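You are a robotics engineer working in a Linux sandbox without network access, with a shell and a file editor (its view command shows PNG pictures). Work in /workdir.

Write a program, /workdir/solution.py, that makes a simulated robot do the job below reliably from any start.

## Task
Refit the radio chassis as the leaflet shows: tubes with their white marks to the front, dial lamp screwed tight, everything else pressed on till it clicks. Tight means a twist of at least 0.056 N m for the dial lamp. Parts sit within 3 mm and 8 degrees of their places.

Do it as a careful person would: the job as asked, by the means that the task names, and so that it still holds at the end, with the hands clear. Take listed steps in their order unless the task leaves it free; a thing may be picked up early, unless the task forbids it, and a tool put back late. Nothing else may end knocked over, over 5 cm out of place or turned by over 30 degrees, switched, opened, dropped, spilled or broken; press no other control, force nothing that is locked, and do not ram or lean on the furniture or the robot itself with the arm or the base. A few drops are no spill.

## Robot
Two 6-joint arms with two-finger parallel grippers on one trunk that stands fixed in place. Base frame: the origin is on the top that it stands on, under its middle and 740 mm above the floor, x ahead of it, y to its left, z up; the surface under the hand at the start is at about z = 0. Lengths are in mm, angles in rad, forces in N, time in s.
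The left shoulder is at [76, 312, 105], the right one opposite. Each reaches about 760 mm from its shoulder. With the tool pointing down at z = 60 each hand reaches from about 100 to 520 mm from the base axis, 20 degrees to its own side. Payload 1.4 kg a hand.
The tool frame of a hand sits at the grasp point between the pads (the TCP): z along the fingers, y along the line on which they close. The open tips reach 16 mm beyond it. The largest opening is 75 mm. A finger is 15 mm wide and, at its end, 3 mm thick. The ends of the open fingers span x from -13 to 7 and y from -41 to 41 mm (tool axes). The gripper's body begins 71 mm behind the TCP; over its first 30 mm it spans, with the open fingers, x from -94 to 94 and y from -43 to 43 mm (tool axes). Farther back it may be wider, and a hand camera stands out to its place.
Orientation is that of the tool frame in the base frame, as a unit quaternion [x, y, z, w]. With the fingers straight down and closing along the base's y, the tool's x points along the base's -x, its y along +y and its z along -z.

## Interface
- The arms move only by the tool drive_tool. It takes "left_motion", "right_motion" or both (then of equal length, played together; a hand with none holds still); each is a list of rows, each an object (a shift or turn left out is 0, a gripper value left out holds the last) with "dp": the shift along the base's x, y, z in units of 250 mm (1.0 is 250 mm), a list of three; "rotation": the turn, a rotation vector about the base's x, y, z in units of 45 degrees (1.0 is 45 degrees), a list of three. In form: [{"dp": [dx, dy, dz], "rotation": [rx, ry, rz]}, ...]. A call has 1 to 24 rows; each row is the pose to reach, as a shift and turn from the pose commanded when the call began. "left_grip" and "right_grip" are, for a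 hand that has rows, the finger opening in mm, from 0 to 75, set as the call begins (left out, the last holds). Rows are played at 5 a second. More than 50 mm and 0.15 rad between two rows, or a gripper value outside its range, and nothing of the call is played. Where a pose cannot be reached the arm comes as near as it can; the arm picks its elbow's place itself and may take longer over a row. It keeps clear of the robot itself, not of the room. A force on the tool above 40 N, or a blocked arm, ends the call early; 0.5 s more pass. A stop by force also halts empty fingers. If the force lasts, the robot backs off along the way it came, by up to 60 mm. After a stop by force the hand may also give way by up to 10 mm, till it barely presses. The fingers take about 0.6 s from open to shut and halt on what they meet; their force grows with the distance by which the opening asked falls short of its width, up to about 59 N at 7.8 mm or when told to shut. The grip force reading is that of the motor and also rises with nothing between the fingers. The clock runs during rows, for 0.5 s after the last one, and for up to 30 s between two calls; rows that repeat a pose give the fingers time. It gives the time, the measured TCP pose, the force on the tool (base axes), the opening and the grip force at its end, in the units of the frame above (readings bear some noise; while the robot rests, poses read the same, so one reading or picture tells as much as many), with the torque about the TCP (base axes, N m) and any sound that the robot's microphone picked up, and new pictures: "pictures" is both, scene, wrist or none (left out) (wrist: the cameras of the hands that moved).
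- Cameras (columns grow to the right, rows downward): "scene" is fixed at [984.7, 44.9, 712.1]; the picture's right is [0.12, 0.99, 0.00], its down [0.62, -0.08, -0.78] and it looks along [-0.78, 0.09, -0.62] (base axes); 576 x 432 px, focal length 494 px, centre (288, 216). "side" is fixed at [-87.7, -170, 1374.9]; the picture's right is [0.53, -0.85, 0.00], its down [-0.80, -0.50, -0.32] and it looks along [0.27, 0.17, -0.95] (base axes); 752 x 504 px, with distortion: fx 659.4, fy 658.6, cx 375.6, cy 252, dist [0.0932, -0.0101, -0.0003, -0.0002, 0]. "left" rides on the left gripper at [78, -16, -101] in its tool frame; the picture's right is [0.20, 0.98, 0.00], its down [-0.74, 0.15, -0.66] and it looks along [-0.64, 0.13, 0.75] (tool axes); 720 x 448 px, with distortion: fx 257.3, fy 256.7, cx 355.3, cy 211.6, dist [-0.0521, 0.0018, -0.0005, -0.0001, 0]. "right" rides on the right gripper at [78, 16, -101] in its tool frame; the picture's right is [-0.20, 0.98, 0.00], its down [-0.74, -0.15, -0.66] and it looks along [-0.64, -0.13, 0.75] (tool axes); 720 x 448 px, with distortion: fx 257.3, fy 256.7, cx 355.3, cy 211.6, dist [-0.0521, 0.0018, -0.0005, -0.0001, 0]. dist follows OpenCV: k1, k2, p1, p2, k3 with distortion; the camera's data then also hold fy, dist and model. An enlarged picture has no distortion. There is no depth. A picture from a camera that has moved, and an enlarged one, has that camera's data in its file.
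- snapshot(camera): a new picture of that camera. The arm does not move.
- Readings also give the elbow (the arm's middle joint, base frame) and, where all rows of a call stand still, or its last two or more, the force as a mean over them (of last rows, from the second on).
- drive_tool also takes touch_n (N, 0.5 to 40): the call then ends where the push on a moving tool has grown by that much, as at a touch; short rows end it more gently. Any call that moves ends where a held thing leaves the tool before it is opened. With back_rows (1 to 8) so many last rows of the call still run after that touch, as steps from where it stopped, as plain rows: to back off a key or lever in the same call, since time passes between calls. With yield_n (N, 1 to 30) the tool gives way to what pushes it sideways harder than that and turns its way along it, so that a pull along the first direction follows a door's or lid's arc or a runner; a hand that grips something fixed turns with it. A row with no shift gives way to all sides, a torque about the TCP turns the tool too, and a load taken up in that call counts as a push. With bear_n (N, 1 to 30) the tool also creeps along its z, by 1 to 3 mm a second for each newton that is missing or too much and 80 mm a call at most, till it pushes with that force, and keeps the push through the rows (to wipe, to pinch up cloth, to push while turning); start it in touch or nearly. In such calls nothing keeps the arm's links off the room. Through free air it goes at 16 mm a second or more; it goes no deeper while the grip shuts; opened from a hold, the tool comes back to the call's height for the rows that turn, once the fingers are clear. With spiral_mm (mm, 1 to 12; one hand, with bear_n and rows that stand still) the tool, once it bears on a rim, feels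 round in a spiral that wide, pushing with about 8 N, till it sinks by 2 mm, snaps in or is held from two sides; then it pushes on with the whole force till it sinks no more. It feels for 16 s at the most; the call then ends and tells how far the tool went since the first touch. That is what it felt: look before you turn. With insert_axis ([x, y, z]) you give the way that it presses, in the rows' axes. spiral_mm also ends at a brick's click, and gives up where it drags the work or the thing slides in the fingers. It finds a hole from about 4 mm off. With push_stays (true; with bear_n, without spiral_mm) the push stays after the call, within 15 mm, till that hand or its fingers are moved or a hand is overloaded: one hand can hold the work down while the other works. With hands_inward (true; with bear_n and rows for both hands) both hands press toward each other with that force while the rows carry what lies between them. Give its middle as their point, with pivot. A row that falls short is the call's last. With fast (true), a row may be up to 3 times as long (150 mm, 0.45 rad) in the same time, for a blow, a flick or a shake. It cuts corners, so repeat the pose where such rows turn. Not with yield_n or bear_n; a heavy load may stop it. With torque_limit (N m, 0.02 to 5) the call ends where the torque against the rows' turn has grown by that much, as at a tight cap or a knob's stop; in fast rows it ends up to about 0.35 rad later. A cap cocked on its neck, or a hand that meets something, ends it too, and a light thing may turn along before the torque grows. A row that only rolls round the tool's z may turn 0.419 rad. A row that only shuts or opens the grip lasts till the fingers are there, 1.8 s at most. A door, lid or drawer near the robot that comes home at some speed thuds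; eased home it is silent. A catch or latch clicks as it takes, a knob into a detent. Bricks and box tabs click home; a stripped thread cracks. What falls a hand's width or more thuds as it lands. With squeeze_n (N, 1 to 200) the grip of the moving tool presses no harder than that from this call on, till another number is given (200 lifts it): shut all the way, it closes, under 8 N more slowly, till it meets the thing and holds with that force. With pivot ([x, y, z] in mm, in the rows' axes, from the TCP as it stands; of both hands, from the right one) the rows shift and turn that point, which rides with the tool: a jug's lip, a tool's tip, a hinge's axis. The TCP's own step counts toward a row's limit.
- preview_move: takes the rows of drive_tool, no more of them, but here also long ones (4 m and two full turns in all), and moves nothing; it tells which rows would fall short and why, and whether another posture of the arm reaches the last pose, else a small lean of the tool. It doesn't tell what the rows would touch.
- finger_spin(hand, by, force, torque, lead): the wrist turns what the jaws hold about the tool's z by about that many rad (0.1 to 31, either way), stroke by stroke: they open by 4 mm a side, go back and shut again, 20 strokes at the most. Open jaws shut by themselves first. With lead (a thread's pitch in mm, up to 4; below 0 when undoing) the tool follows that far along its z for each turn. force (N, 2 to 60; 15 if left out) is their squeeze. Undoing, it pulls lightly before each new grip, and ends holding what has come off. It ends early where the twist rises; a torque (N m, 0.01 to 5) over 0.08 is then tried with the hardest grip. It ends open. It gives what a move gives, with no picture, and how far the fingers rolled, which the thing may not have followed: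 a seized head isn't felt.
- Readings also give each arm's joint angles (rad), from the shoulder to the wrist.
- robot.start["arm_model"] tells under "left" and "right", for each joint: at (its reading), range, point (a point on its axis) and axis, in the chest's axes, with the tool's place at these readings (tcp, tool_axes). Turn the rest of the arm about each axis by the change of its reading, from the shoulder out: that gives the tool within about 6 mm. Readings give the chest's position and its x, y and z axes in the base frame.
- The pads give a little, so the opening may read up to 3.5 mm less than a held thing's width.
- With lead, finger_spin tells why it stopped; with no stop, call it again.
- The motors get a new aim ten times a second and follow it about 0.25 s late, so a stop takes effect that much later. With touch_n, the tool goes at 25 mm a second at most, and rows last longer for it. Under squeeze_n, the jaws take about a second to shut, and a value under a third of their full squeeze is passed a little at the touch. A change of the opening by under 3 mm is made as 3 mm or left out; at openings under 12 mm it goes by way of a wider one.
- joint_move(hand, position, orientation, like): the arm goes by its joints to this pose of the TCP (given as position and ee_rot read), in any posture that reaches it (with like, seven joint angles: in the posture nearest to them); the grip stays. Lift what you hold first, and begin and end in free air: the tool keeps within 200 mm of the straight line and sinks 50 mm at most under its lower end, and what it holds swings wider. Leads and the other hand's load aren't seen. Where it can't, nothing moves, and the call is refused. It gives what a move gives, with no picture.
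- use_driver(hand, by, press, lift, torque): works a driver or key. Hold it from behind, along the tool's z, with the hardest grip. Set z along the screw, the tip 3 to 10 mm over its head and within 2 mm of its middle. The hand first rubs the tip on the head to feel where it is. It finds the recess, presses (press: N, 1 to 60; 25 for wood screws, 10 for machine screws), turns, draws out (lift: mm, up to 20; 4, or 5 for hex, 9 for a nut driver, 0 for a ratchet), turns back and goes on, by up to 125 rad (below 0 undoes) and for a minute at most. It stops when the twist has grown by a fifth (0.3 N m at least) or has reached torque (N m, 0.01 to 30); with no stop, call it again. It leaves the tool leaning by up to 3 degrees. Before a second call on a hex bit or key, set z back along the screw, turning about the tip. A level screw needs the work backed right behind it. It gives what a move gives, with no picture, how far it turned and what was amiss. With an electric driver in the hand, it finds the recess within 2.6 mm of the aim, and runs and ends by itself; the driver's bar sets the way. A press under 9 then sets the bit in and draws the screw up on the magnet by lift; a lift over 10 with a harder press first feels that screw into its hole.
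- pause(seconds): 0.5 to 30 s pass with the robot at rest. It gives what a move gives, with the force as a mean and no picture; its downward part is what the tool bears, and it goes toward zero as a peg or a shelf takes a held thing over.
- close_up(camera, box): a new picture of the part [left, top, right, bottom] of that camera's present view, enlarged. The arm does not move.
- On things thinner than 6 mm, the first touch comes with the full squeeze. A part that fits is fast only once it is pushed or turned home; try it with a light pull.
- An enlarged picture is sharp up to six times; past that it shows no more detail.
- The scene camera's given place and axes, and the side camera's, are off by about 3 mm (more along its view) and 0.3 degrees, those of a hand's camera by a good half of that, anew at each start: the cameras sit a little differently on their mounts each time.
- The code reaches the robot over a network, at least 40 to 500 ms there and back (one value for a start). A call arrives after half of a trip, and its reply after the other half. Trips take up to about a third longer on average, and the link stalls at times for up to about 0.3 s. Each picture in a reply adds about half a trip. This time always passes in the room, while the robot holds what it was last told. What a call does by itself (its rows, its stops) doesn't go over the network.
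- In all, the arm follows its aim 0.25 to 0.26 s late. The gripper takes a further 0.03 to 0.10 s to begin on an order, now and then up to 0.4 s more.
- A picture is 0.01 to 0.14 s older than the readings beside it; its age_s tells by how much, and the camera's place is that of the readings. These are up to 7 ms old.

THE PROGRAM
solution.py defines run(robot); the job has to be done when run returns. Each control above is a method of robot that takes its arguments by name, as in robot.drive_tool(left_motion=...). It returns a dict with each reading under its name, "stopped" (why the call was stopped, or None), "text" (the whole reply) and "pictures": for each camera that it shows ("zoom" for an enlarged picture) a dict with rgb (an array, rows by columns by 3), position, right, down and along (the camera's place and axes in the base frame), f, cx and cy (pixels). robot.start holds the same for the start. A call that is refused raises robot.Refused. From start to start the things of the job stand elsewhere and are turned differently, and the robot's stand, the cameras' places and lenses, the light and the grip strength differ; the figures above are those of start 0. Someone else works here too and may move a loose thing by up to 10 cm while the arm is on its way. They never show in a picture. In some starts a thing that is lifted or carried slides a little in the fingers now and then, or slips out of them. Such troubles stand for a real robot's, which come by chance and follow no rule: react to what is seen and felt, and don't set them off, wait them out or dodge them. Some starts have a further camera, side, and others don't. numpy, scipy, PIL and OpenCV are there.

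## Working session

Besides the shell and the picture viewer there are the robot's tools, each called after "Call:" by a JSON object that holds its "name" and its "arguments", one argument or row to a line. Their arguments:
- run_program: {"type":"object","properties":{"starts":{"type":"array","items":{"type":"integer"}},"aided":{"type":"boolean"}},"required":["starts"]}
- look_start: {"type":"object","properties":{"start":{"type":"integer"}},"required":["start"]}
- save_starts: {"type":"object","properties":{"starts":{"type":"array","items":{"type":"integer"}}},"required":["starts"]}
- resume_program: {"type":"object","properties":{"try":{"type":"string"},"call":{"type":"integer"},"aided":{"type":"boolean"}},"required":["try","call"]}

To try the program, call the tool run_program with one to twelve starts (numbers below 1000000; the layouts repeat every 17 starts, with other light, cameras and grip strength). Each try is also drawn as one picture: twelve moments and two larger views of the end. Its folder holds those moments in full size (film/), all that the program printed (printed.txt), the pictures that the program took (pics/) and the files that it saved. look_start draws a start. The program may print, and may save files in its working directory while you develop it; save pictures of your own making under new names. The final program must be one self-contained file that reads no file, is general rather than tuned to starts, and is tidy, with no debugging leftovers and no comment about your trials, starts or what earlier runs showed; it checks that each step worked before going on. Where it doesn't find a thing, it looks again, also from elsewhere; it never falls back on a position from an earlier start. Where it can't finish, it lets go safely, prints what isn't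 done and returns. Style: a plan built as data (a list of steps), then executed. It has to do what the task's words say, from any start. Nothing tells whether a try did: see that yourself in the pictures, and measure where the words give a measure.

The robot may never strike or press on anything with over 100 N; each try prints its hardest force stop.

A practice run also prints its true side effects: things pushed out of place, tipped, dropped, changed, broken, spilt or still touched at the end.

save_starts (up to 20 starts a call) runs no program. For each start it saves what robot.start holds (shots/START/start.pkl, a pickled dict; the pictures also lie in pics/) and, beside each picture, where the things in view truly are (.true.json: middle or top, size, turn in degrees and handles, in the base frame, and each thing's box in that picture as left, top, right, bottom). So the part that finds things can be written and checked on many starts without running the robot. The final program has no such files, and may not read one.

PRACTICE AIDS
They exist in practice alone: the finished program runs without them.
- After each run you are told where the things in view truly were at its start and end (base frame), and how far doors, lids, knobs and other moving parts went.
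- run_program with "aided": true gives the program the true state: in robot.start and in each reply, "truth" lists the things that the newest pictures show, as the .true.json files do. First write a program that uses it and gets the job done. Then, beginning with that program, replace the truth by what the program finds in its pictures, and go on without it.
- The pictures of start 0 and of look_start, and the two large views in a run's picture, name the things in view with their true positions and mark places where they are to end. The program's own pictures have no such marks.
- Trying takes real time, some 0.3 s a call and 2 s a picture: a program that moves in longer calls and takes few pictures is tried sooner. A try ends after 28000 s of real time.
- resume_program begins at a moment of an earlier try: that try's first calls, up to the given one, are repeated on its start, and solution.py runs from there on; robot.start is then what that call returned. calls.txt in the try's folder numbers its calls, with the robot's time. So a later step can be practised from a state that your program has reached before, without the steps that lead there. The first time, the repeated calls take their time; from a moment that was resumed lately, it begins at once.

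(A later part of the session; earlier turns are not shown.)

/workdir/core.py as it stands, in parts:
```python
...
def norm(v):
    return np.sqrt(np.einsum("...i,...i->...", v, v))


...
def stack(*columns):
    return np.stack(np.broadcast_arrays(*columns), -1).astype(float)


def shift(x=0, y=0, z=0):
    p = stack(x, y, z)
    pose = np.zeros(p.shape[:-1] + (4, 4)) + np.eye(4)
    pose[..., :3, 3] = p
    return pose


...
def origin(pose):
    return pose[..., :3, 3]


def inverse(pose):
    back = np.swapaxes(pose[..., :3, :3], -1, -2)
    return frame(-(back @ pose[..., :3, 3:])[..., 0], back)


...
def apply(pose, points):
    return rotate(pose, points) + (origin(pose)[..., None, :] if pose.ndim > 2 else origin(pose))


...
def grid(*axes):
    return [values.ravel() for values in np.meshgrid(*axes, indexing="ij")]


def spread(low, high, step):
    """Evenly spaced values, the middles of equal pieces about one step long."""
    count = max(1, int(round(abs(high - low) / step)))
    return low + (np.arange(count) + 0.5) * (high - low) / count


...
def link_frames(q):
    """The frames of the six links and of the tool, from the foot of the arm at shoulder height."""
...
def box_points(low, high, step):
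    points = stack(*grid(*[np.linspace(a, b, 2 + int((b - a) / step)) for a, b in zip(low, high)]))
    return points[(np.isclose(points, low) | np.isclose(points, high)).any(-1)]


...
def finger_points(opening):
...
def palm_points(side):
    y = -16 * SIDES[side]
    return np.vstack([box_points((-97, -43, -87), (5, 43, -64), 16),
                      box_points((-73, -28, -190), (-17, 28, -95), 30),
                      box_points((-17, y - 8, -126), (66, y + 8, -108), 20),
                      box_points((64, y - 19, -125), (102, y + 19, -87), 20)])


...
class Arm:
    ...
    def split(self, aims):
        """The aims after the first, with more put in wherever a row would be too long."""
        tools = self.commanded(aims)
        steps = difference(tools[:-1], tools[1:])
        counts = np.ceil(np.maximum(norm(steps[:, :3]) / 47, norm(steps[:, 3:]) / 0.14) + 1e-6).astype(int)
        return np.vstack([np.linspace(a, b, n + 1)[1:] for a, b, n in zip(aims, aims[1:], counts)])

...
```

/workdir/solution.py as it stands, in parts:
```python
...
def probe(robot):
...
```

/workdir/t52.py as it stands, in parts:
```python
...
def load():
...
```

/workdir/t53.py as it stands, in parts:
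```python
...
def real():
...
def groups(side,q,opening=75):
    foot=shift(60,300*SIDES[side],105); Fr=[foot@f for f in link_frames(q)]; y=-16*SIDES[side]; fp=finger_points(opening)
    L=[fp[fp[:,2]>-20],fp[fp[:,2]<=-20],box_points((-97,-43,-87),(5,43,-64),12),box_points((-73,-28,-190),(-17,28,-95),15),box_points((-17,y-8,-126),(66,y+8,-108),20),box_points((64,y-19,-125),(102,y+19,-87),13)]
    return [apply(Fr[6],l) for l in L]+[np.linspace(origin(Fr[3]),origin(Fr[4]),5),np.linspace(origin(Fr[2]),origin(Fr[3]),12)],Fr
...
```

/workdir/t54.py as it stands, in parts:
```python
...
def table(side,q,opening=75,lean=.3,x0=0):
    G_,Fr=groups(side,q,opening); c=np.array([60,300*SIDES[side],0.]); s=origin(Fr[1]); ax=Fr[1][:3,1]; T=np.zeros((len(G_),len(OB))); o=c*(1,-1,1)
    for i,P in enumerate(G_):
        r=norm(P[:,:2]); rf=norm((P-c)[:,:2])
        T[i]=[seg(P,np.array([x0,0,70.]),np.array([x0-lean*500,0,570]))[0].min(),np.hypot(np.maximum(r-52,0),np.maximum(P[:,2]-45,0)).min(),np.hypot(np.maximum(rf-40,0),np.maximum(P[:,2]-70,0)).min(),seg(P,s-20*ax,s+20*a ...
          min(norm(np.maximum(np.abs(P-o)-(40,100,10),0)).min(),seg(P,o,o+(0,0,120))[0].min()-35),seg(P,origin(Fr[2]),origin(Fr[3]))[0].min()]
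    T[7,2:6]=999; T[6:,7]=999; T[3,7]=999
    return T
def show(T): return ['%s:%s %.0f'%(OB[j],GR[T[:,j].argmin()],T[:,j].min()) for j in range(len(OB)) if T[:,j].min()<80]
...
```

View /workdir/v/keep.png

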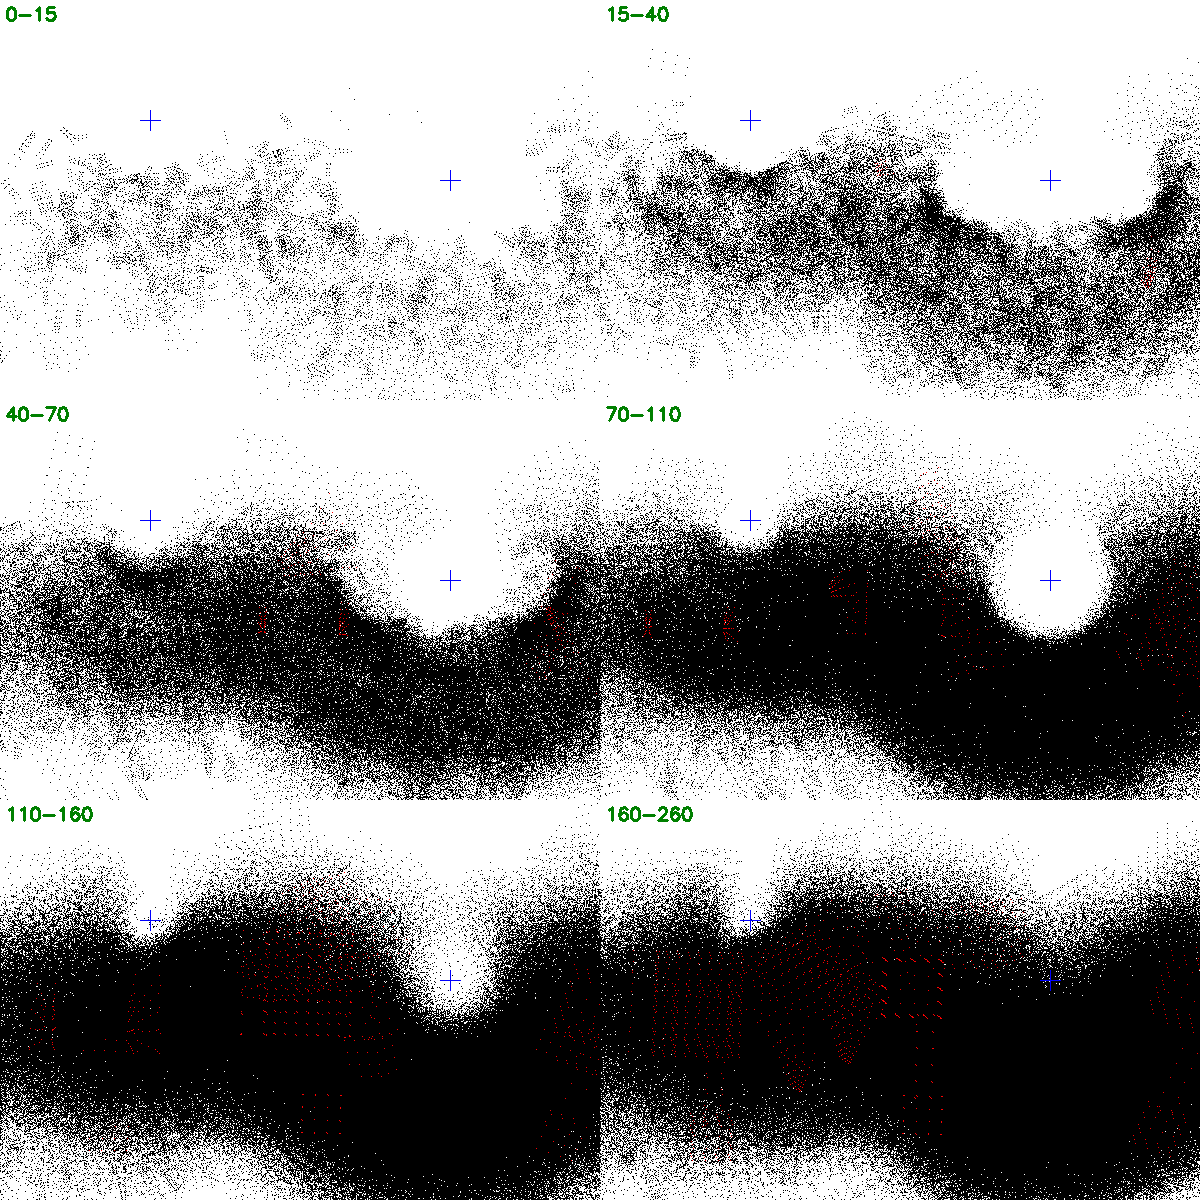

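View /workdir/start0/pics/000_scene.png

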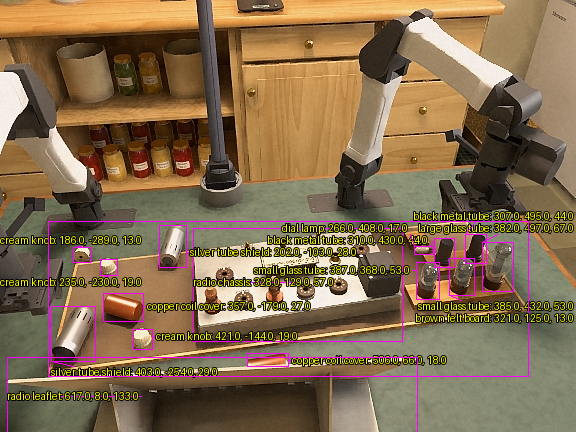

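```bash
cd /workdir && cat > t58.py <<'E'
from t54 import *
B,F=load(); B=[b for b in B if b[2]<12]
p=np.array([9,8,0,-7,-10,0,46,30,14,-10,1,31,24,7,4,-99])
def m(b): return (table(b[0],b[1],75,.15)-p[:8,None]-p[None,8:]).min()
out=[b for b in B if m(b)>16]; fr=[f for f in F if m(f)>10]
def wm(b):
    Fr=groups(b[0],b[1])[1]; z=np.linspace(100,500,81); L=apply(inverse(Fr[3]),stack(0,0,z)); i=np.abs(L[:,2]+74).argmin(); return L[i],z[i]
def low(b): return np.vstack(groups(b[0],b[1])[0])[:,2].min()
for b in out[::2]: print('%.0f'%m(b),b[0][0],(b[1]/DEG).round(),'mast in link4',*[np.round(x) for x in wm(b)],'low %.0f'%low(b),*show(table(b[0],b[1],75,.15)))
print('free, mast nearest to wrist')
for b in sorted(fr,key=lambda b:norm(wm(b)[0][:2]-(40,0)))[:25]: print('%.0f'%m(b),b[0][0],(b[1]/DEG).round(),*[np.round(x) for x in wm(b)])
for run,n,side,q,o in real():
    b=(side,q)
    if m(b)>12: print(run,n,(q/DEG).round(),*[np.round(x) for x in wm(b)],'low %.0f'%low(b))
E
python3 t58.py | cut -c1-170
```

```text
34 l [-107.  -13.   26.  -18.  -50.   34.] mast in link4 [ 84.  30. -74.] 300.0 low 162 mast:body 52
18 l [-70. -42.  66. -49.  21.  77.] mast in link4 [ 155. -157.  -73.] 255.0 low 1 foot:back 60 plate:back 33
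21 l [-102.   -5.   38.  -25.  -54.   39.] mast in link4 [ 82.   5. -75.] 195.0 low 81 mast:motor 44 mastfoot:body 63
39 l [-85.  56. -23. -14. -64. -31.] mast in link4 [-168.  -88.  -75.] 155.0 low -19 mastfoot:cam 29 other:motor 68
17 l [109. -20.  65. -49.  53. -23.] mast in link4 [-415.  155.  -72.] 125.0 low 18 foot:back 62 shoulder:cam 65 upper:cam 68 plate:back 32
27 l [-99.  -4.  46. -32. -53.   9.] mast in link4 [ 94. -13. -72.] 165.0 low 50 mast:motor 65 mastfoot:back 36 shoulder:cam 65 upper:cam 51 plate:back 76
22 l [-104.   -7.   33.  -11.  -17.   31.] mast in link4 [ 93.  14. -75.] 220.0 low 85 mast:motor 54 plate:tip 79
32 l [-71.   7.  46. -20. -24.  69.] mast in link4 [  66. -156.  -73.] 110.0 low 9 foot:back 57 shoulder:back 78 plate:back 47
22 l [ 74. -55.  69. -63.  33.  30.] mast in link4 [-353.  -25.  172.] 100.0 low 40 foot:cam 23 shoulder:cam 56 upper:cam 56 plate:cam 30
28 r [105.  -8.  36. -25.  52.  32.] mast in link4 [ 82. -20. -73.] 225.0 low 70 mast:motor 49 mastfoot:back 65 foot:cam 76 shoulder:cam 76 upper:cam 77
21 r [-98. -46.  68. -69. -45. -38.] mast in link4 [-364. -100.  166.] 100.0 low 34 foot:cam 56 plate:cam 28
19 r [-80. -73.  76. -54.   3. -58.] mast in link4 [-301.   -6.  171.] 100.0 low 25 mast:fore 79 foot:cam 55 shoulder:rod 57 upper:motor 59 plate:back 42
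20 r [128. -69.  74. -50.  29. -49.] mast in link4 [ 286. -135.  -72.] 390.0 low 32 mastfoot:tip 71 foot:cam 52 shoulder:rod 46 upper:motor 58 plate:back 44
16 r [-69.   5.  41. -15.  -6.  37.] mast in link4 [-605.   52.  -74.] 480.0 low 24 foot:tip 32 shoulder:back 67 upper:back 67 plate:tip 32
21 r [-123.  -43.   74.  -55.  -56.   35.] mast in link4 [-325. -212.   10.] 100.0 low 31 foot:body 56 shoulder:cam 61 upper:motor 65 plate:back 36
19 l [-37. -32.  68. -50.  42. -49.] mast in link4 [  -1. -276.  -75.] 160.0 low 19 mastfoot:tip 62 foot:back 57 shoulder:body 74 plate:back 34
28 l [ 62.   8.  34. -12. -19. -62.] mast in link4 [-618.  -86.  -76.] 490.0 low 8 foot:tip 64 plate:tip 44
18 l [-98.  -9.  44. -16. -19.  38.] mast in link4 [123. -17. -75.] 165.0 low 56 mastfoot:back 64 foot:tip 51 shoulder:back 57 upper:back 61 plate:tip 46
22 l [-87. -25.  46. -21.  -0.  43.] mast in link4 [137. -75. -73.] 240.0 low 57 foot:tip 53 shoulder:back 61 upper:back 62 plate:tip 47
21 l [ 99. -24.  51. -24.  11. -80.] mast in link4 [-443.  108.  -75.] 235.0 low 43 foot:back 57 shoulder:back 66 upper:back 69 plate:tip 37
16 l [ 71. -36.  53. -25.   8. -20.] mast in link4 [-435.  -42.  -73.] 170.0 low 42 foot:back 46 shoulder:cam 48 upper:cam 56 plate:tip 32
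18 l [-44.  -3.  41. -10.  -5. -18.] mast in link4 [ -44. -259.  -73.] 220.0 low 45 foot:tip 33 shoulder:tip 58 upper:cam 43 plate:tip 35
24 l [ 98.  -8.  43. -18.  17. -35.] mast in link4 [-506.  103.  -73.] 350.0 low 50 foot:tip 56 shoulder:back 67 upper:back 69 plate:tip 40
31 l [-88.   3.  35. -13.  -9.  35.] mast in link4 [ 74. -68. -76.] 165.0 low 47 mast:motor 69 mastfoot:body 54 foot:tip 60 plate:tip 47
17 l [-86. -31.  52. -23.   3.  96.] mast in link4 [158. -81. -75.] 235.0 low 42 foot:back 53 shoulder:back 58 upper:back 60 plate:tip 33
19 l [ 78. -11.  56. -28.  36. -58.] mast in link4 [-492.   -5.  -75.] 310.0 low 44 foot:back 46 shoulder:back 58 upper:back 70 plate:back 35
17 l [105. -13.  47. -24.   9. -75.] mast in link4 [-468.  134.  -76.] 280.0 low 28 foot:back 69 shoulder:back 79 plate:tip 33
19 l [ 50. -18.  46. -21.  -3.  56.] mast in link4 [-444. -147.  -74.] 275.0 low 42 foot:tip 51 shoulder:back 58 upper:back 59 plate:tip 37
29 l [-73.   9.  33. -12.   7.  38.] mast in link4 [  26. -146.  -76.] 170.0 low 23 mastfoot:back 60 foot:tip 65 upper:cam 77 plate:tip 45
27 l [ 97.   4.  43. -14.  12. -77.] mast in link4 [-598.   94.  -75.] 495.0 low 11 foot:tip 53 shoulder:back 72 upper:back 73 plate:tip 43
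26 l [ 44.  -1.  44. -15. -13.  87.] mast in link4 [-515. -173.  -75.] 425.0 low 13 foot:back 54 shoulder:back 67 upper:back 67 plate:tip 42
16 l [ 73. -20.  46. -19.  14.  93.] mast in link4 [-477.  -32.  -72.] 290.0 low 33 foot:tip 63 shoulder:back 71 upper:back 71 plate:tip 32
21 l [-104.  -27.   56.  -46.  -26.   88.] mast in link4 [147.  14. -73.] 250.0 low 52 mast:back 43 mastfoot:back 61 plate:back 73
17 l [-105.  -34.   50.  -25.  -13.   39.] mast in link4 [171.  19. -76.] 265.0 low 56 foot:back 53 shoulder:back 56 upper:back 56 plate:tip 46
26 l [34. 13. 37. -7. -1. 83.] mast in link4 [-563. -214. -135.] 500.0 low 2 foot:tip 44 shoulder:tip 74 upper:tip 78 plate:tip 42
17 l [ 98. -32.  52. -24.   0. -86.] mast in link4 [-426.  100.  -76.] 195.0 low 42 foot:back 52 shoulder:back 57 upper:back 59 plate:tip 33
28 l [-82.  16.   2. -21.  16. 100.] mast in link4 [ -59. -103.  -74.] 265.0 low 76 mast:body 50 mastfoot:tip 62
19 l [ 80. -24.  45. -18. -13. -72.] mast in link4 [-464.    4.  -75.] 260.0 low 48 foot:tip 53 shoulder:back 58 upper:back 59 plate:tip 47
19 l [ 50.   6.  39. -15. -27. -59.] mast in link4 [-570. -147.  -75.] 455.0 low 0 foot:tip 67 plate:tip 35
23 l [109. -13.  46. -21.  13. -56.] mast in link4 [-456.  154.  -75.] 300.0 low 45 foot:tip 62 shoulder:back 62 upper:back 70 plate:tip 39
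19 l [125. -31.  59. -35.  25. -61.] mast in link4 [-350.  222.  -76.] 150.0 low 30 foot:back 51 shoulder:back 58 upper:back 70 plate:tip 40
21 l [-84.  -8.  44. -54.  -3. 100.] mast in link4 [ 55. -91. -74.] 215.0 low 17 mast:back 43 mastfoot:body 48
29 l [-76.  15.  19. -32.  29. 106.] mast in link4 [ -45. -132.  -74.] 200.0 low 11 mast:body 52 mastfoot:tip 28
18 l [-87. -22.  48. -22.   2.  92.] mast in link4 [134. -74. -76.] 210.0 low 36 mastfoot:back 67 foot:back 63 shoulder:back 71 upper:back 72 plate:tip 34
18 l [-30. -20.  48. -19.  25. -13.] mast in link4 [ -66. -290.  -76.] 225.0 low 48 foot:tip 43 shoulder:back 57 upper:cam 56 plate:tip 39
26 l [-56.  10.  35. -11.   2. -39.] mast in link4 [ -32. -218.  -73.] 190.0 low 24 foot:tip 45 shoulder:tip 79 upper:tip 79 plate:tip 42
22 l [-98. -51.  67. -39. -27.  83.] mast in link4 [228. -17. -75.] 280.0 low 39 foot:back 42 shoulder:back 61 upper:back 70 plate:tip 46
17 l [-36.  -8.  45. -16.   2. -84.] mast in link4 [ -66. -278.  -74.] 220.0 low 15 foot:tip 52 shoulder:back 67 upper:back 68 plate:tip 33
18 r [-84. -29.  61. -38. -19.  75.] mast in link4 [-447.  -30.  -73.] 135.0 low 18 foot:back 50 shoulder:back 68 upper:back 75 plate:tip 34
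19 r [-112.  -29.   50.  -23.  -10.   70.] mast in link4 [-401. -167.  -75.] 215.0 low 52 foot:back 59 shoulder:back 58 upper:back 64 plate:tip 44
25 r [101.  -5.  44. -39.  48. -62.] mast in link4 [ 79.   4. -76.] 185.0 low 60 mast:motor 44 mastfoot:body 43
22 r [-27.  15.  38. -11.  11.  23.] mast in link4 [-555.  239.  -95.] 500.0 low 13 foot:tip 45 shoulder:tip 76 upper:cam 53 plate:tip 38
25 r [103.  -8.  33. -21.  35. -57.] mast in link4 [ 81. -11. -72.] 240.0 low 104 mast:body 39
18 r [-74. -19.  45. -16. -13.  20.] mast in link4 [-479.   22.  -75.] 310.0 low 55 foot:tip 37 shoulder:back 57 upper:back 57 plate:tip 45
21 r [ 94. -24.  57. -31.  19. -80.] mast in link4 [156.  39. -74.] 185.0 low 29 mastfoot:back 51 foot:back 45 shoulder:back 61 upper:back 66 plate:tip 37
20 r [-58.  -7.  41. -15.  21.  82.] mast in link4 [-516.  107.  -73.] 380.0 low 17 foot:tip 56 shoulder:back 72 upper:back 72 plate:tip 36
18 r [-106.  -19.   47.  -23.   -7.   65.] mast in link4 [-446. -141.  -76.] 260.0 low 40 foot:back 61 shoulder:back 63 upper:back 70 plate:tip 34
20 r [ 50. -42.  68. -73. -19. -11.] mast in link4 [ 72. 238. -73.] 250.0 low 34 foot:cam 32 shoulder:cam 65 upper:cam 68 plate:cam 27
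28 r [-80.   2.  49. -21. -36.  57.] mast in link4 [-578.   -6.  -75.] 445.0 low 32 foot:back 55 shoulder:back 72 upper:back 79 plate:back 43
20 r [-54. -12.  43. -13.  -9. -78.] mast in link4 [-484.  128.  -72.] 370.0 low 32 foot:tip 39 shoulder:back 59 upper:back 61 plate:tip 47
20 r [-67.  19.  30.  -9.  -0. -50.] mast in link4 [-657.   64. -169.] 500.0 low 7 foot:tip 60 plate:tip 36
27 r [-49. -11.  44. -18.  29.  69.] mast in link4 [-469.  154.  -76.] 330.0 low 21 foot:tip 62 shoulder:back 66 upper:back 74 plate:tip 44
28 r [-78. -12.  42. -17.   0.  63.] mast in link4 [-508.    2.  -74.] 335.0 low 40 foot:tip 54 shoulder:back 67 upper:back 69 plate:tip 45
21 r [ 85.  24.   9. -35.   1. -96.] mast in link4 [-73.  85. -76.] 185.0 low 7 mast:back 43 mastfoot:back 28
17 r [ 48. -41.  69. -47. -33.  81.] mast in link4 [ 69. 246. -76.] 195.0 low 30 mastfoot:tip 53 foot:back 56 shoulder:back 79 plate:back 32
17 r [-116.  -19.   56.  -37.  -19.   67.] mast in link4 [-409. -184.  -73.] 185.0 low 16 foot:back 60 shoulder:back 73 plate:tip 33
17 r [ 93.   9.  41. -15.  25. -46.] mast in link4 [ 96.  46. -74.] 100.0 low 33 mast:motor 57 mastfoot:body 47 foot:back 71 shoulder:back 77 plate:tip 48
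20 r [ 46. -35.  62. -47.  37.  46.] mast in link4 [ 37. 251. -74.] 205.0 low 16 foot:cam 49 shoulder:cam 72 plate:cam 27
20 r [ 84.  26.  27.  -7.   7. -37.] mast in link4 [ 20.  89. -72.] 120.0 low 5 mast:motor 57 mastfoot:body 23 foot:tip 64 plate:tip 36
17 r [ 89.   3.  36. -16.   4. -13.] mast in link4 [ 70.  64. -73.] 165.0 low 40 mast:motor 60 mastfoot:back 38 foot:tip 69 upper:cam 41 plate:tip 37
41 r [  77.   11.   20.  -40.  -16. -104.] mast in link4 [-45. 124. -75.] 205.0 low 20 mast:back 63 mastfoot:back 53
17 r [ 80.  -6.  41. -21.   4. -25.] mast in link4 [ 76. 113. -73.] 190.0 low 37 mastfoot:back 62 foot:tip 68 shoulder:cam 68 upper:cam 50 plate:tip 33
free, mast nearest to wrist
12 l [-98.  -4.  27. -26. -50. -23.] [ 52. -20. -74.] 255.0
11 l [-103.   -4.   17.   -5.  -13.   30.] [ 63.  10. -72.] 290.0
15 r [ 97.  -3.  21. -12.   6. -27.] [ 58.  21. -75.] 270.0
14 l [-102.   -5.   28.  -15.  -39.   31.] [ 69.   3. -73.] 245.0
23 l [-97.  -8.  24. -22. -32. -14.] [ 62. -22. -76.] 290.0
19 l [-103.   -6.   19.   -8.   -7.   20.] [ 71.   7. -76.] 290.0
16 l [-101.   -4.   30.  -16.  -25.   60.] [ 72.  -4. -75.] 230.0
12 l [-98.   1.  36. -26. -50.  71.] [ 66. -19. -76.] 180.0
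26 r [101.  -8.  21. -11.  37. -30.] [ 72.   2. -73.] 290.0
21 r [ 98.  -8.  37. -39.  66. -85.] [ 67.  19. -76.] 235.0
12 r [ 97.   4.  45. -48.  49.   9.] [ 61.  25. -74.] 150.0
18 r [ 97.  -6.  41. -46.  39. -65.] [ 65.  23. -72.] 220.0
10 r [ 95.  -1.  39. -43.  42.  52.] [ 51.  33. -75.] 195.0
17 r [ 95.  -6.  20. -19.  31.  71.] [ 55.  31. -75.] 295.0
20 r [ 98.  -1.  40. -33.  55. -31.] [ 70.  17. -74.] 180.0
11 r [ 95.  -7.  29. -52.  32.  13.] [ 35.  35. -72.] 285.0
11 l [-95.  -6.  23. -22. -26. -86.] [ 53. -33. -75.] 285.0
10 r [ 96.   3.  33. -18.   6. -56.] [ 63.  27. -73.] 185.0
11 l [-95.   5.  31. -19. -22.  33.] [ 51. -34. -73.] 190.0
22 l [-98. -12.  38. -46. -37.  88.] [ 71. -18. -74.] 265.0
11 l [-98.  -8.  46. -54. -42.   9.] [ 72. -17. -76.] 210.0
14 l [-100.   -7.   36.  -28.  -11.    9.] [ 76.  -7. -74.] 225.0
13 r [94.  5. 20. -5. 22. 37.] [ 40.  37. -75.] 235.0
12 l [-95.   7.  47. -54. -61.  63.] [ 58. -34. -75.] 130.0
20 r [ 99.  -4.  26.  -7.  -3. -33.] [ 77.  12. -74.] 245.0
018_start100 459 [-109.   -8.   41.  -15.  -45.   63.] [110.  43. -76.] 180.0 low 104
018_start100 463 [-109.  -10.   36.   -9.  -45.   63.] [109.  43. -76.] 205.0 low 127
018_start100 467 [-109.  -11.   30.   -5.  -46.   63.] [101.  41. -72.] 250.0 low 155
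018_start100 470 [-109.  -11.   30.   -6.  -46.   63.] [100.  41. -74.] 245.0 low 152
018_start100 473 [-109.  -11.   30.   -6.  -46.   63.] [100.  41. -74.] 245.0 low 152
018_start27 386 [-98.  -8.  46. -31. -46.  42.] [101. -17. -72.] 180.0 low 60
018_start27 390 [-100.   -8.   42.  -24.  -47.   52.] [102. -10. -74.] 190.0 low 82
018_start27 394 [-101.   -9.   43.  -21.  -48.   61.] [107.  -4. -73.] 185.0 low 90
018_start27 401 [-103.   -1.   54.  -36.  -50.   73.] [120.   6. -76.] 105.0 low 32
018_start30 435 [-99.  -9.  41. -24. -37.  55.] [ 99. -12. -75.] 195.0 low 80
018_start30 439 [-100.   -9.   37.  -18.  -38.   58.] [ 99.  -7. -74.] 210.0 low 106
018_start30 446 [-107.    0.   53.  -33.  -45.   66.] [120.  30. -73.] 100.0 low 29
```

```bash
cd /workdir && cat > t59.py <<'E'
from t54 import *
B,F=load(); B=[b for b in B if b[2]<12]
def obst(side,q):
    Fr=[shift(60,300*SIDES[side],105)@f for f in link_frames(q)]; c=np.array([60,300*SIDES[side],0.])
    plate=c+stack(*grid(np.linspace(-40,40,11),np.linspace(-100,100,26)),10)
    a,z=grid(spread(0,2*np.pi,.5),np.arange(50,450,8.)); mast=stack(20*np.cos(a),20*np.sin(a),z)
    r,a=grid((30,40,52),spread(0,2*np.pi,.2)); mf=stack(r*np.cos(a),r*np.sin(a),45)
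    up=np.linspace(origin(Fr[1]),origin(Fr[2]),60)
    return [apply(inverse(Fr[6]),P)*(1,SIDES[side],1) for P in(plate,mast,mf,up)]
A=[np.vstack(x) for x in zip(*[obst(f[0],f[1]) for f in F])]
rows=[]
for P in A:
  ims=[]
  for lo,hi in((-80,-55),(-55,-30),(-12,12),(30,55)):
    im=np.full((330,330,3),255,np.uint8)
    Q=P[(P[:,1]>lo)&(P[:,1]<hi)]; u=(Q[:,0]+170).astype(int); v=(Q[:,2]+250).astype(int); k=(u>=0)&(u<330)&(v>=0)&(v<330); im[v[k],u[k]]=0
    Q=np.vstack([finger_points(75),palm_points('left')]); 
    for x,y,z in Q: cv2.circle(im,(int(x+170),int(z+250)),1,(0,0,255) if lo-8<y<hi+8 else (255,200,200),-1)
    cv2.putText(im,'%d..%d'%(lo,hi),(5,20),0,.6,(0,128,0),2); ims.append(im)
  rows.append(np.hstack(ims))
cv2.imwrite('v/keep.png',np.vstack(rows))
E
python3 t59.py
```

```text
(no output)
```

View /workdir/v/keep.png

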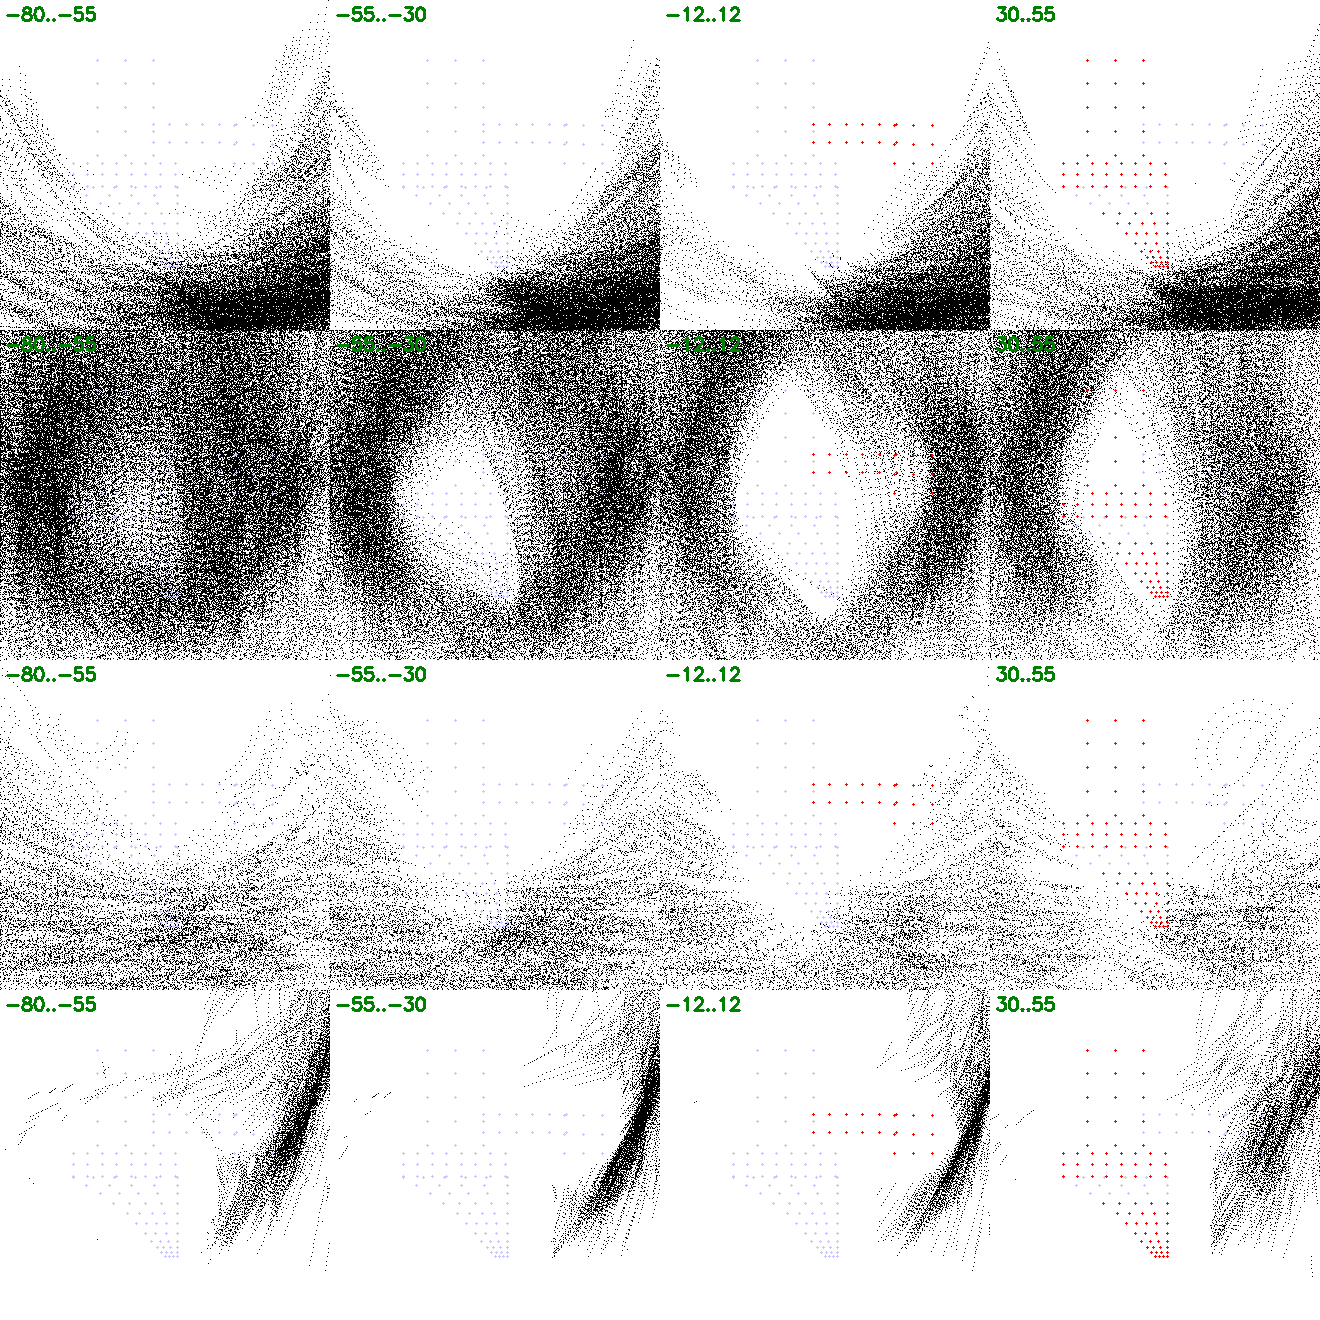

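```bash
cd /workdir && cat > t60.py <<'E'
from t54 import *
p=np.array([9,8,0,-7,-10,0,46,30,14,-10,1,31,24,7,4,-99])
def m(s,q): return (table(s,q,75,.15)-p[:8,None]-p[None,8:]).min()
c=0
for fn in sorted(glob.glob('runs/020*/probe.pkl')):
    for side,rows,t in pickle.load(open(fn,'rb')):
        x=re.search(r'\(row (\d+): ([^;]*); short by ([\d.]+) mm and ([\d.]+)',t)
        if x and 'body' in x.group(2):
            k=int(x.group(1))-1
            if m(side,rows[k])>27 and c<10: c+=1; print(side,k,(rows[k]/DEG).round(),'step',((rows[k]-rows[k-1])/DEG).round(1),[round(m(side,r)) for r in rows[3:]],t[:420],'\n')
E
python3 t60.py; grep -h "robot's body" runs/018_start100/log.txt runs/018_start27/log.txt | cut -c1-330 | head -14
```

```text
left 13 [ 62.   8.  34. -12. -19. -62.] step [ 1.   0.1  0.5  0.3 -0.3 -1. ] [70, 36, 35, 33, 32, 31, 30, 29, 29, 28, 28, 26, 22, 19, 15, 12, 10, 8, 6, 4, 2] left hand would fall short: row 14, 15, 16, 17, 18, 19, 20, 21, 22, 23, 24 (row 14: the arm would meet the robot's body; short by 6.0 mm and 0.052 rad; no clear posture reaches the last pose from here; it does with the tool turned by [-0.227, 0.035, 0.14] rad about the base axes) 

left 11 [-76.  24.   4. -30.  26. 106.] step [-0.4  0.1 -0.  -0.   0.1  0.5] [133, 57, 55, 54, 52, 50, 48, 46, 44, 43, 41, 39, 37, 35, 33, 32, 30, 28, 26, 25, 23] left hand would fall short: row 12 (row 12: the arm would meet the robot's body; short by 3.0 mm and 4.189 rad; another posture of the arm reaches the last pose) 

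left 18 [-79.  17.   6. -24.  20. 102.] step [-0.4  0.1  0.   0.   0.1  0.6] [130, 58, 57, 55, 53, 51, 50, 48, 46, 45, 43, 41, 40, 37, 35, 33, 31, 28, 26, 24, 22] left hand would fall short: row 19 (row 19: the arm would meet the robot's body; short by 2.0 mm and 3.944 rad; another posture of the arm reaches the last pose) 

left 10 [-88.   3.  35. -13.  -9.  35.] step [-1.5  0.1  0.5  0.3 -0.2  0.6] [61, 37, 35, 34, 33, 32, 32, 31, 31, 30, 24, 18, 13, 8, 4, 1, -1, -2, -2, -1, 1] left hand would fall short: row 11, 12, 13, 14, 15, 16, 17, 18, 19, 20, 21, 22, 23, 24 (row 11: the arm would meet the robot's body; short by 4.0 mm and 0.052 rad; no clear posture reaches the last pose from here; it does with the tool turned by [-0.122, 0.209, 0.07] rad about the base axes) 

left 9 [-101.   -9.   43.  -38.  -44.   61.] step [-2.5 -0.2  0.9 -0.2 -1.1  1.5] [111, 52, 45, 40, 36, 34, 33, 28, 21, 9, -2, -9, -4, 0, 5, 10, 13, 15, 16, 17, 18] left hand would fall short: row 10, 11, 12, 13, 14, 15, 16, 17, 18, 19, 20, 21, 22, 23, 24 (row 10: the arm would meet the robot's body; short by 4.0 mm and 0.035 rad; another posture of the arm reaches the last pose) 

left 9 [-73.   9.  33. -12.   7.  38.] step [-1.7  0.2  0.6  0.4  0.2  0.9] [63, 37, 35, 33, 32, 31, 29, 28, 22, 17, 12, 7, 2, -2, -5, -7, -9, -10, -10, -10, -10] left hand would fall short: row 10, 11, 12, 13, 14, 15, 16, 17, 18, 19, 20, 21, 22, 23, 24 (row 10: the arm would meet the robot's body; short by 9.0 mm and 0.07 rad; no clear posture reaches the last pose from here) 

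left 13 [ 97.   4.  43. -14.  12. -77.] step [ 2.3  0.1  0.9  0.4  0.3 -1.8] [67, 36, 34, 32, 30, 29, 28, 28, 27, 27, 27, 27, 24, 19, 13, 7, 2, -3, -8, -13, -17] left hand would fall short: row 14, 21, 22, 23, 24 (row 14: the arm would meet the robot's body; short by 4.0 mm and 6.004 rad; no clear posture reaches the last pose from here; it does with the tool turned by [-0.209, 0.279, -0.384] rad about the base axes) 

left 15 [-99.  -4.  41. -28. -33.  56.] step [-0.9 -0.   0.3  0.  -0.3  0.5] [92, 49, 46, 44, 42, 40, 38, 37, 35, 33, 31, 30, 28, 27, 26, 26, 25, 23, 19, 16, 14] left hand would fall short: row 16, 17, 18, 19, 20, 21, 22, 23, 24 (row 16: the arm would meet the robot's body; short by 3.0 mm and 0.035 rad; no clear posture reaches the last pose from here; it does with the tool turned by [-0.122, -0.209, -0.087] rad about the base axes) 

left 8 [-71.  15.  26. -67.  48. 106.] step [-0.4  0.1  0.1 -0.2  0.3  0.6] [130, 52, 50, 48, 46, 44, 42, 40, 38, 36, 34, 32, 30, 29, 27, 25, 23, 21, 19, 17, 15] left hand would fall short: row 9 (row 9: the arm would meet the robot's body; short by 3.0 mm and 4.485 rad; another posture of the arm reaches the last pose) 

left 18 [-82.  16.   2. -21.  16. 100.] step [-0.6  0.1 -0.   0.1  0.1  0.7] [134, 60, 58, 55, 53, 50, 48, 46, 43, 41, 39, 37, 35, 33, 31, 28, 25, 22, 19, 17, 14] left hand would fall short: row 19 (row 19: the arm would meet the robot's body; short by 3.0 mm and 3.962 rad; another posture of the arm reaches the last pose) 

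 459 1165    [drive_tool] left hand out of reach, approached as far as the arm can: row 2 (row 2: the arm would meet the robot's body; short by 13.0 mm and 0.017 rad)
 463 1171    [drive_tool] left hand out of reach, approached as far as the arm can: row 1 (row 1: the arm would meet the robot's body; short by 7.0 mm and 0.0 rad)
 467 1177    [drive_tool] left hand out of reach, approached as far as the arm can: row 1 (row 1: the arm would meet the robot's body; short by 9.0 mm and 0.017 rad)
 470 1181    [drive_tool] left hand out of reach, approached as far as the arm can: row 1 (row 1: the arm would meet the robot's body; short by 14.0 mm and 0.017 rad)
 473 1185    [drive_tool] left hand out of reach, approached as far as the arm can: row 1 (row 1: the arm would meet the robot's body; short by 14.0 mm and 0.017 rad)
 114  247    [drive_tool] left hand out of reach, approached as far as the arm can: row 6 (row 6: the arm would meet the robot's body; short by 7.0 mm and 0.0 rad)
 386  802    [drive_tool] left hand out of reach, approached as far as the arm can: row 1 (row 1: the arm would meet the robot's body; short by 2.0 mm and 0.105 rad)
 390  807    [drive_tool] left hand out of reach, approached as far as the arm can: row 4 (row 4: the arm would meet the robot's body; short by 10.0 mm and 0.157 rad)
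 394  812    [drive_tool] left hand out of reach, approached as far as the arm can: row 3 (row 3: the arm would meet the robot's body; short by 7.0 mm and 0.052 rad)
 401  820    [drive_tool] left hand out of reach, approached as far as the arm can: row 3 (row 3: the arm would meet the robot's body; short by 8.0 mm and 0.0 rad)
```

```bash
cd /workdir && cat > t61.py <<'E'
from t54 import *
B,F=load(); B=[b for b in B if b[2]<12 and b[3]<.3]
p=np.array([9,8,0,-7,-10,0,46,30,14,-10,1,31,24,7,4,-99])
def m(b): return (table(b[0],b[1],75,.15)-p[:8,None]-p[None,8:]).min()
out=[b for b in B if m(b)>14]
def tcp(b,z=0): return apply(shift(60,300*SIDES[b[0]],105)@link_frames(b[1])[6],np.array([0,0,z]))*(1,SIDES[b[0]],1)
ims=[]
for z in(0,-60):
  im=np.full((500,1200,3),255,np.uint8); im2=np.full((500,1200,3),255,np.uint8)
  for S,c,r in((F,(0,160,0),1),(B,(200,150,150),1),(out,(0,0,255),2)):
    for b in S:
        P=tcp(b,z); cv2.circle(im,(int(2*P[1]+200),int(2*P[0]+60)),r,c,-1)
        if P[1]>150: cv2.circle(im2,(int(3*np.hypot(P[0]-60,P[1]-300)),int(480-2*P[2])),r,c,-1)
        else: cv2.circle(im2,(int(700+3*np.hypot(P[0],P[1])),int(480-2*P[2])),r,c,-1)
  for x,y in((0,0),(60,300)): cv2.drawMarker(im,(2*y+200,2*x+60),(255,0,0))
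  ims+=[im,im2]
cv2.imwrite('v/keep.png',np.vstack(ims[:2]))
E
python3 t61.py
```

```text
(no output)
```

View /workdir/v/keep.png

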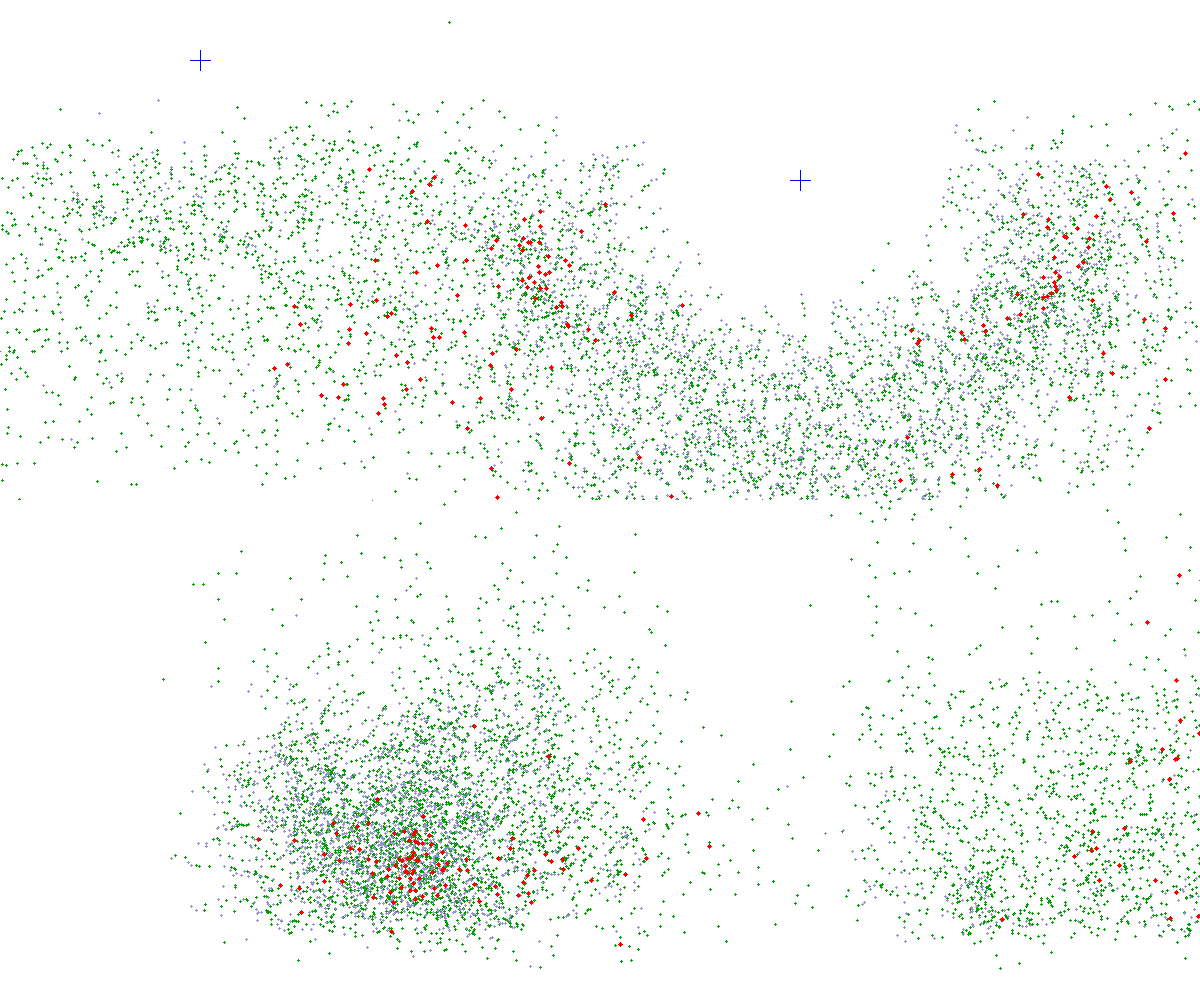

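```bash
cd /workdir && cat > t62.py <<'E'
from t54 import *
B,F=load(); B=[b for b in B if b[2]<12 and b[3]<.3]
def hand(side):
    y=-16*SIDES[side]
    f=[(x,s*(37.5+outer),z) for z,back,_,outer in FINGER for x in(back,(back+7)/2,7) for s in(-1,-.5,0,.5,1)]
    return np.vstack([f,box_points((-97,-43,-87),(5,43,-64),30),box_points((-73,-28,-190),(-17,28,-95),60),box_points((64,y-19,-125),(102,y+19,-87),20),box_points((-17,y-8,-126),(66,y+8,-108),45)])
H={s:hand(s) for s in SIDES}; print(len(H['left']))
def feat(b):
    side,q=b[:2]; Fr=link_frames(q); P=apply(Fr[6],H[side]); U=apply(inverse(Fr[1]),P); Q=P+(0,0,105); W=(Q+(60,300*SIDES[side],0)); r=norm(Q[:,:2]); rm=norm(W[:,:2])
    up=np.hypot(norm(U[:,:2]),np.maximum(-U[:,2],0)); sh=norm(np.maximum(np.abs(U)-(0,20,0),0))
    plate=norm(np.maximum(np.abs(Q)-(40,100,10),0)); tent=norm(np.maximum(np.abs(Q)-(40,65,35),0)); foot=np.hypot(np.maximum(r-40,0),np.maximum(Q[:,2]-70,0))
    mf=np.hypot(np.maximum(rm-52,0),np.maximum(W[:,2]-45,0)); o=norm(np.maximum(np.abs(W-(60,-300*SIDES[side],0))-(40,100,10),0))
    return [x.min() for x in(up,sh,plate,tent,foot,rm,mf,o)]+[-q[0]*SIDES[side]/DEG]
N='up sh plate tent foot mast mf other swing'.split()
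XB=np.array([feat(b) for b in B]); XF=np.array([feat(f) for f in F]); pickle.dump((XB,XF),open('/tmp/x.pkl','wb'))
def rep(t,sw=90):
    t=np.array(t); kb=XB[:,8]<sw; kf=XF[:,8]<sw; mb=(XB[:,:8]-t).min(1); mf=(XF[:,:8]-t).min(1)
    print(t,'blocked margin',np.percentile(mb[kb],[50,75,90,95,98,99,100]),'free',np.percentile(mf[kf],[1,5,25,50]))
    return mb*kb
for i,n in enumerate(N[:8]): print(n,'free min',np.percentile(XF[:,i],[0,.2,1,3]))
def loss(t):
    z=-2*np.log(np.exp(-(np.vstack([XB,XF])[:,:8]-t)/2).sum(1))/3; y=np.r_[np.ones(len(XB)),-np.ones(len(XF))]; k=np.r_[XB[:,8],XF[:,8]]<90
    return (k*np.log1p(np.logaddexp(0,y*z))).sum()
t=minimize(loss,[25,35,10,5,5,25,5,10]).x.round(); m=rep(t)
for i in np.argsort(-m)[:14]: print('%.0f'%m[i],B[i][0][0],(B[i][1]/DEG).round(),dict(zip(N,XB[i].round().tolist())))
for run,n,side,q,o in real():
    x=np.array(feat((side,q)))
    if x[8]<93: print(run,n,'%.0f'%(x[:8]-t).min(),N[(x[:8]-t).argmin()],end='; ')
E
python3 t62.py
```

```text
165
up free min [15.4 16.7 19.6 23.3]
sh free min [14.  19.8 23.1 28.7]
plate free min [ 0.   4.4 10.2 16.1]
tent free min [ 0.   0.6  7.  14. ]
foot free min [ 0.   5.5 11.6 20. ]
mast free min [ 1.2  6.  14.4 19. ]
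mf free min [0.  0.  0.4 3.9]
other free min [12.7 30.9 55.6 80.5]
[23. 37. 13. 11. 10.  4. -1. 15.] blocked margin [ 1.1  5.3  9.6 14.  18.9 21.6 30.1] free [-14.3  -7.    1.6   7.4]
30 l [-88.   3.  35. -13.  -9.  35.] {'up': 84.0, 'sh': 86.0, 'plate': 47.0, 'tent': 41.0, 'foot': 60.0, 'mast': 58.0, 'mf': 54.0, 'other': 246.0, 'swing': 88.0}
30 l [-85.  56. -23. -14. -64. -31.] {'up': 194.0, 'sh': 286.0, 'plate': 200.0, 'tent': 231.0, 'foot': 262.0, 'mast': 81.0, 'mf': 29.0, 'other': 68.0, 'swing': 85.0}
27 l [ 44.  -1.  44. -15. -13.  87.] {'up': 67.0, 'sh': 67.0, 'plate': 40.0, 'tent': 47.0, 'foot': 56.0, 'mast': 371.0, 'mf': 326.0, 'other': 552.0, 'swing': -44.0}
27 l [-71.   7.  46. -20. -24.  69.] {'up': 84.0, 'sh': 78.0, 'plate': 46.0, 'tent': 38.0, 'foot': 57.0, 'mast': 130.0, 'mf': 113.0, 'other': 289.0, 'swing': 71.0}
27 l [-76.  14.  10. -24.  29.  30.] {'up': 144.0, 'sh': 174.0, 'plate': 162.0, 'tent': 166.0, 'foot': 169.0, 'mast': 31.0, 'mf': 30.0, 'other': 165.0, 'swing': 76.0}
27 r [ 85.  31. -15.  -8. -12.   1.] {'up': 132.0, 'sh': 238.0, 'plate': 227.0, 'tent': 236.0, 'foot': 236.0, 'mast': 31.0, 'mf': 34.0, 'other': 143.0, 'swing': 85.0}
25 l [109. -13.  46. -21.  13. -56.] {'up': 70.0, 'sh': 62.0, 'plate': 39.0, 'tent': 41.0, 'foot': 62.0, 'mast': 392.0, 'mf': 347.0, 'other': 596.0, 'swing': -109.0}
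25 l [-37. -12.  44. -17.  27.  67.] {'up': 69.0, 'sh': 62.0, 'plate': 39.0, 'tent': 36.0, 'foot': 57.0, 'mast': 162.0, 'mf': 159.0, 'other': 336.0, 'swing': 37.0}
24 l [ -81.    4.   20.  -29.    5. -111.] {'up': 201.0, 'sh': 206.0, 'plate': 174.0, 'tent': 184.0, 'foot': 196.0, 'mast': 28.0, 'mf': 26.0, 'other': 147.0, 'swing': 81.0}
24 r [ 82.  14.  23. -22.   1. -41.] {'up': 134.0, 'sh': 145.0, 'plate': 87.0, 'tent': 119.0, 'foot': 147.0, 'mast': 28.0, 'mf': 32.0, 'other': 167.0, 'swing': 82.0}
24 r [ 84. -16.  43. -19.  15.  64.] {'up': 69.0, 'sh': 68.0, 'plate': 40.0, 'tent': 35.0, 'foot': 59.0, 'mast': 102.0, 'mf': 70.0, 'other': 280.0, 'swing': 84.0}
24 l [-77.  27.  11.  -7.  19.   9.] {'up': 97.0, 'sh': 162.0, 'plate': 99.0, 'tent': 131.0, 'foot': 158.0, 'mast': 30.0, 'mf': 23.0, 'other': 174.0, 'swing': 77.0}
24 r [ 84.   5.  36. -11.   5. -52.] {'up': 81.0, 'sh': 79.0, 'plate': 44.0, 'tent': 35.0, 'foot': 54.0, 'mast': 73.0, 'mf': 54.0, 'other': 253.0, 'swing': 84.0}
24 l [-87. -25.  46. -21.  -0.  43.] {'up': 62.0, 'sh': 61.0, 'plate': 47.0, 'tent': 36.0, 'foot': 53.0, 'mast': 99.0, 'mf': 102.0, 'other': 287.0, 'swing': 87.0}
016_start2 1198 3 up; 016_start2 1199 2 up; 016_start2 1201 1 sh; 016_start2 1202 -1 up; 016_start2 1203 -1 up; 018_start21 592 9 sh; 018_start27 114 0 tent; 018_start28 125 -0 up; 018_start28 134 2 up; 018_start28 143 2 up; 018_start28 152 7 sh; 018_start28 161 3 up; 018_start33 626 -0 up; 018_start33 635 10 sh; 018_start33 642 11 sh; 018_start33 651 5 up; 018_start33 660 6 foot; 018_start33 669 6 up; 018_start41 605 4 up; 018_start41 609 2 up; 018_start41 618 11 sh; 
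```

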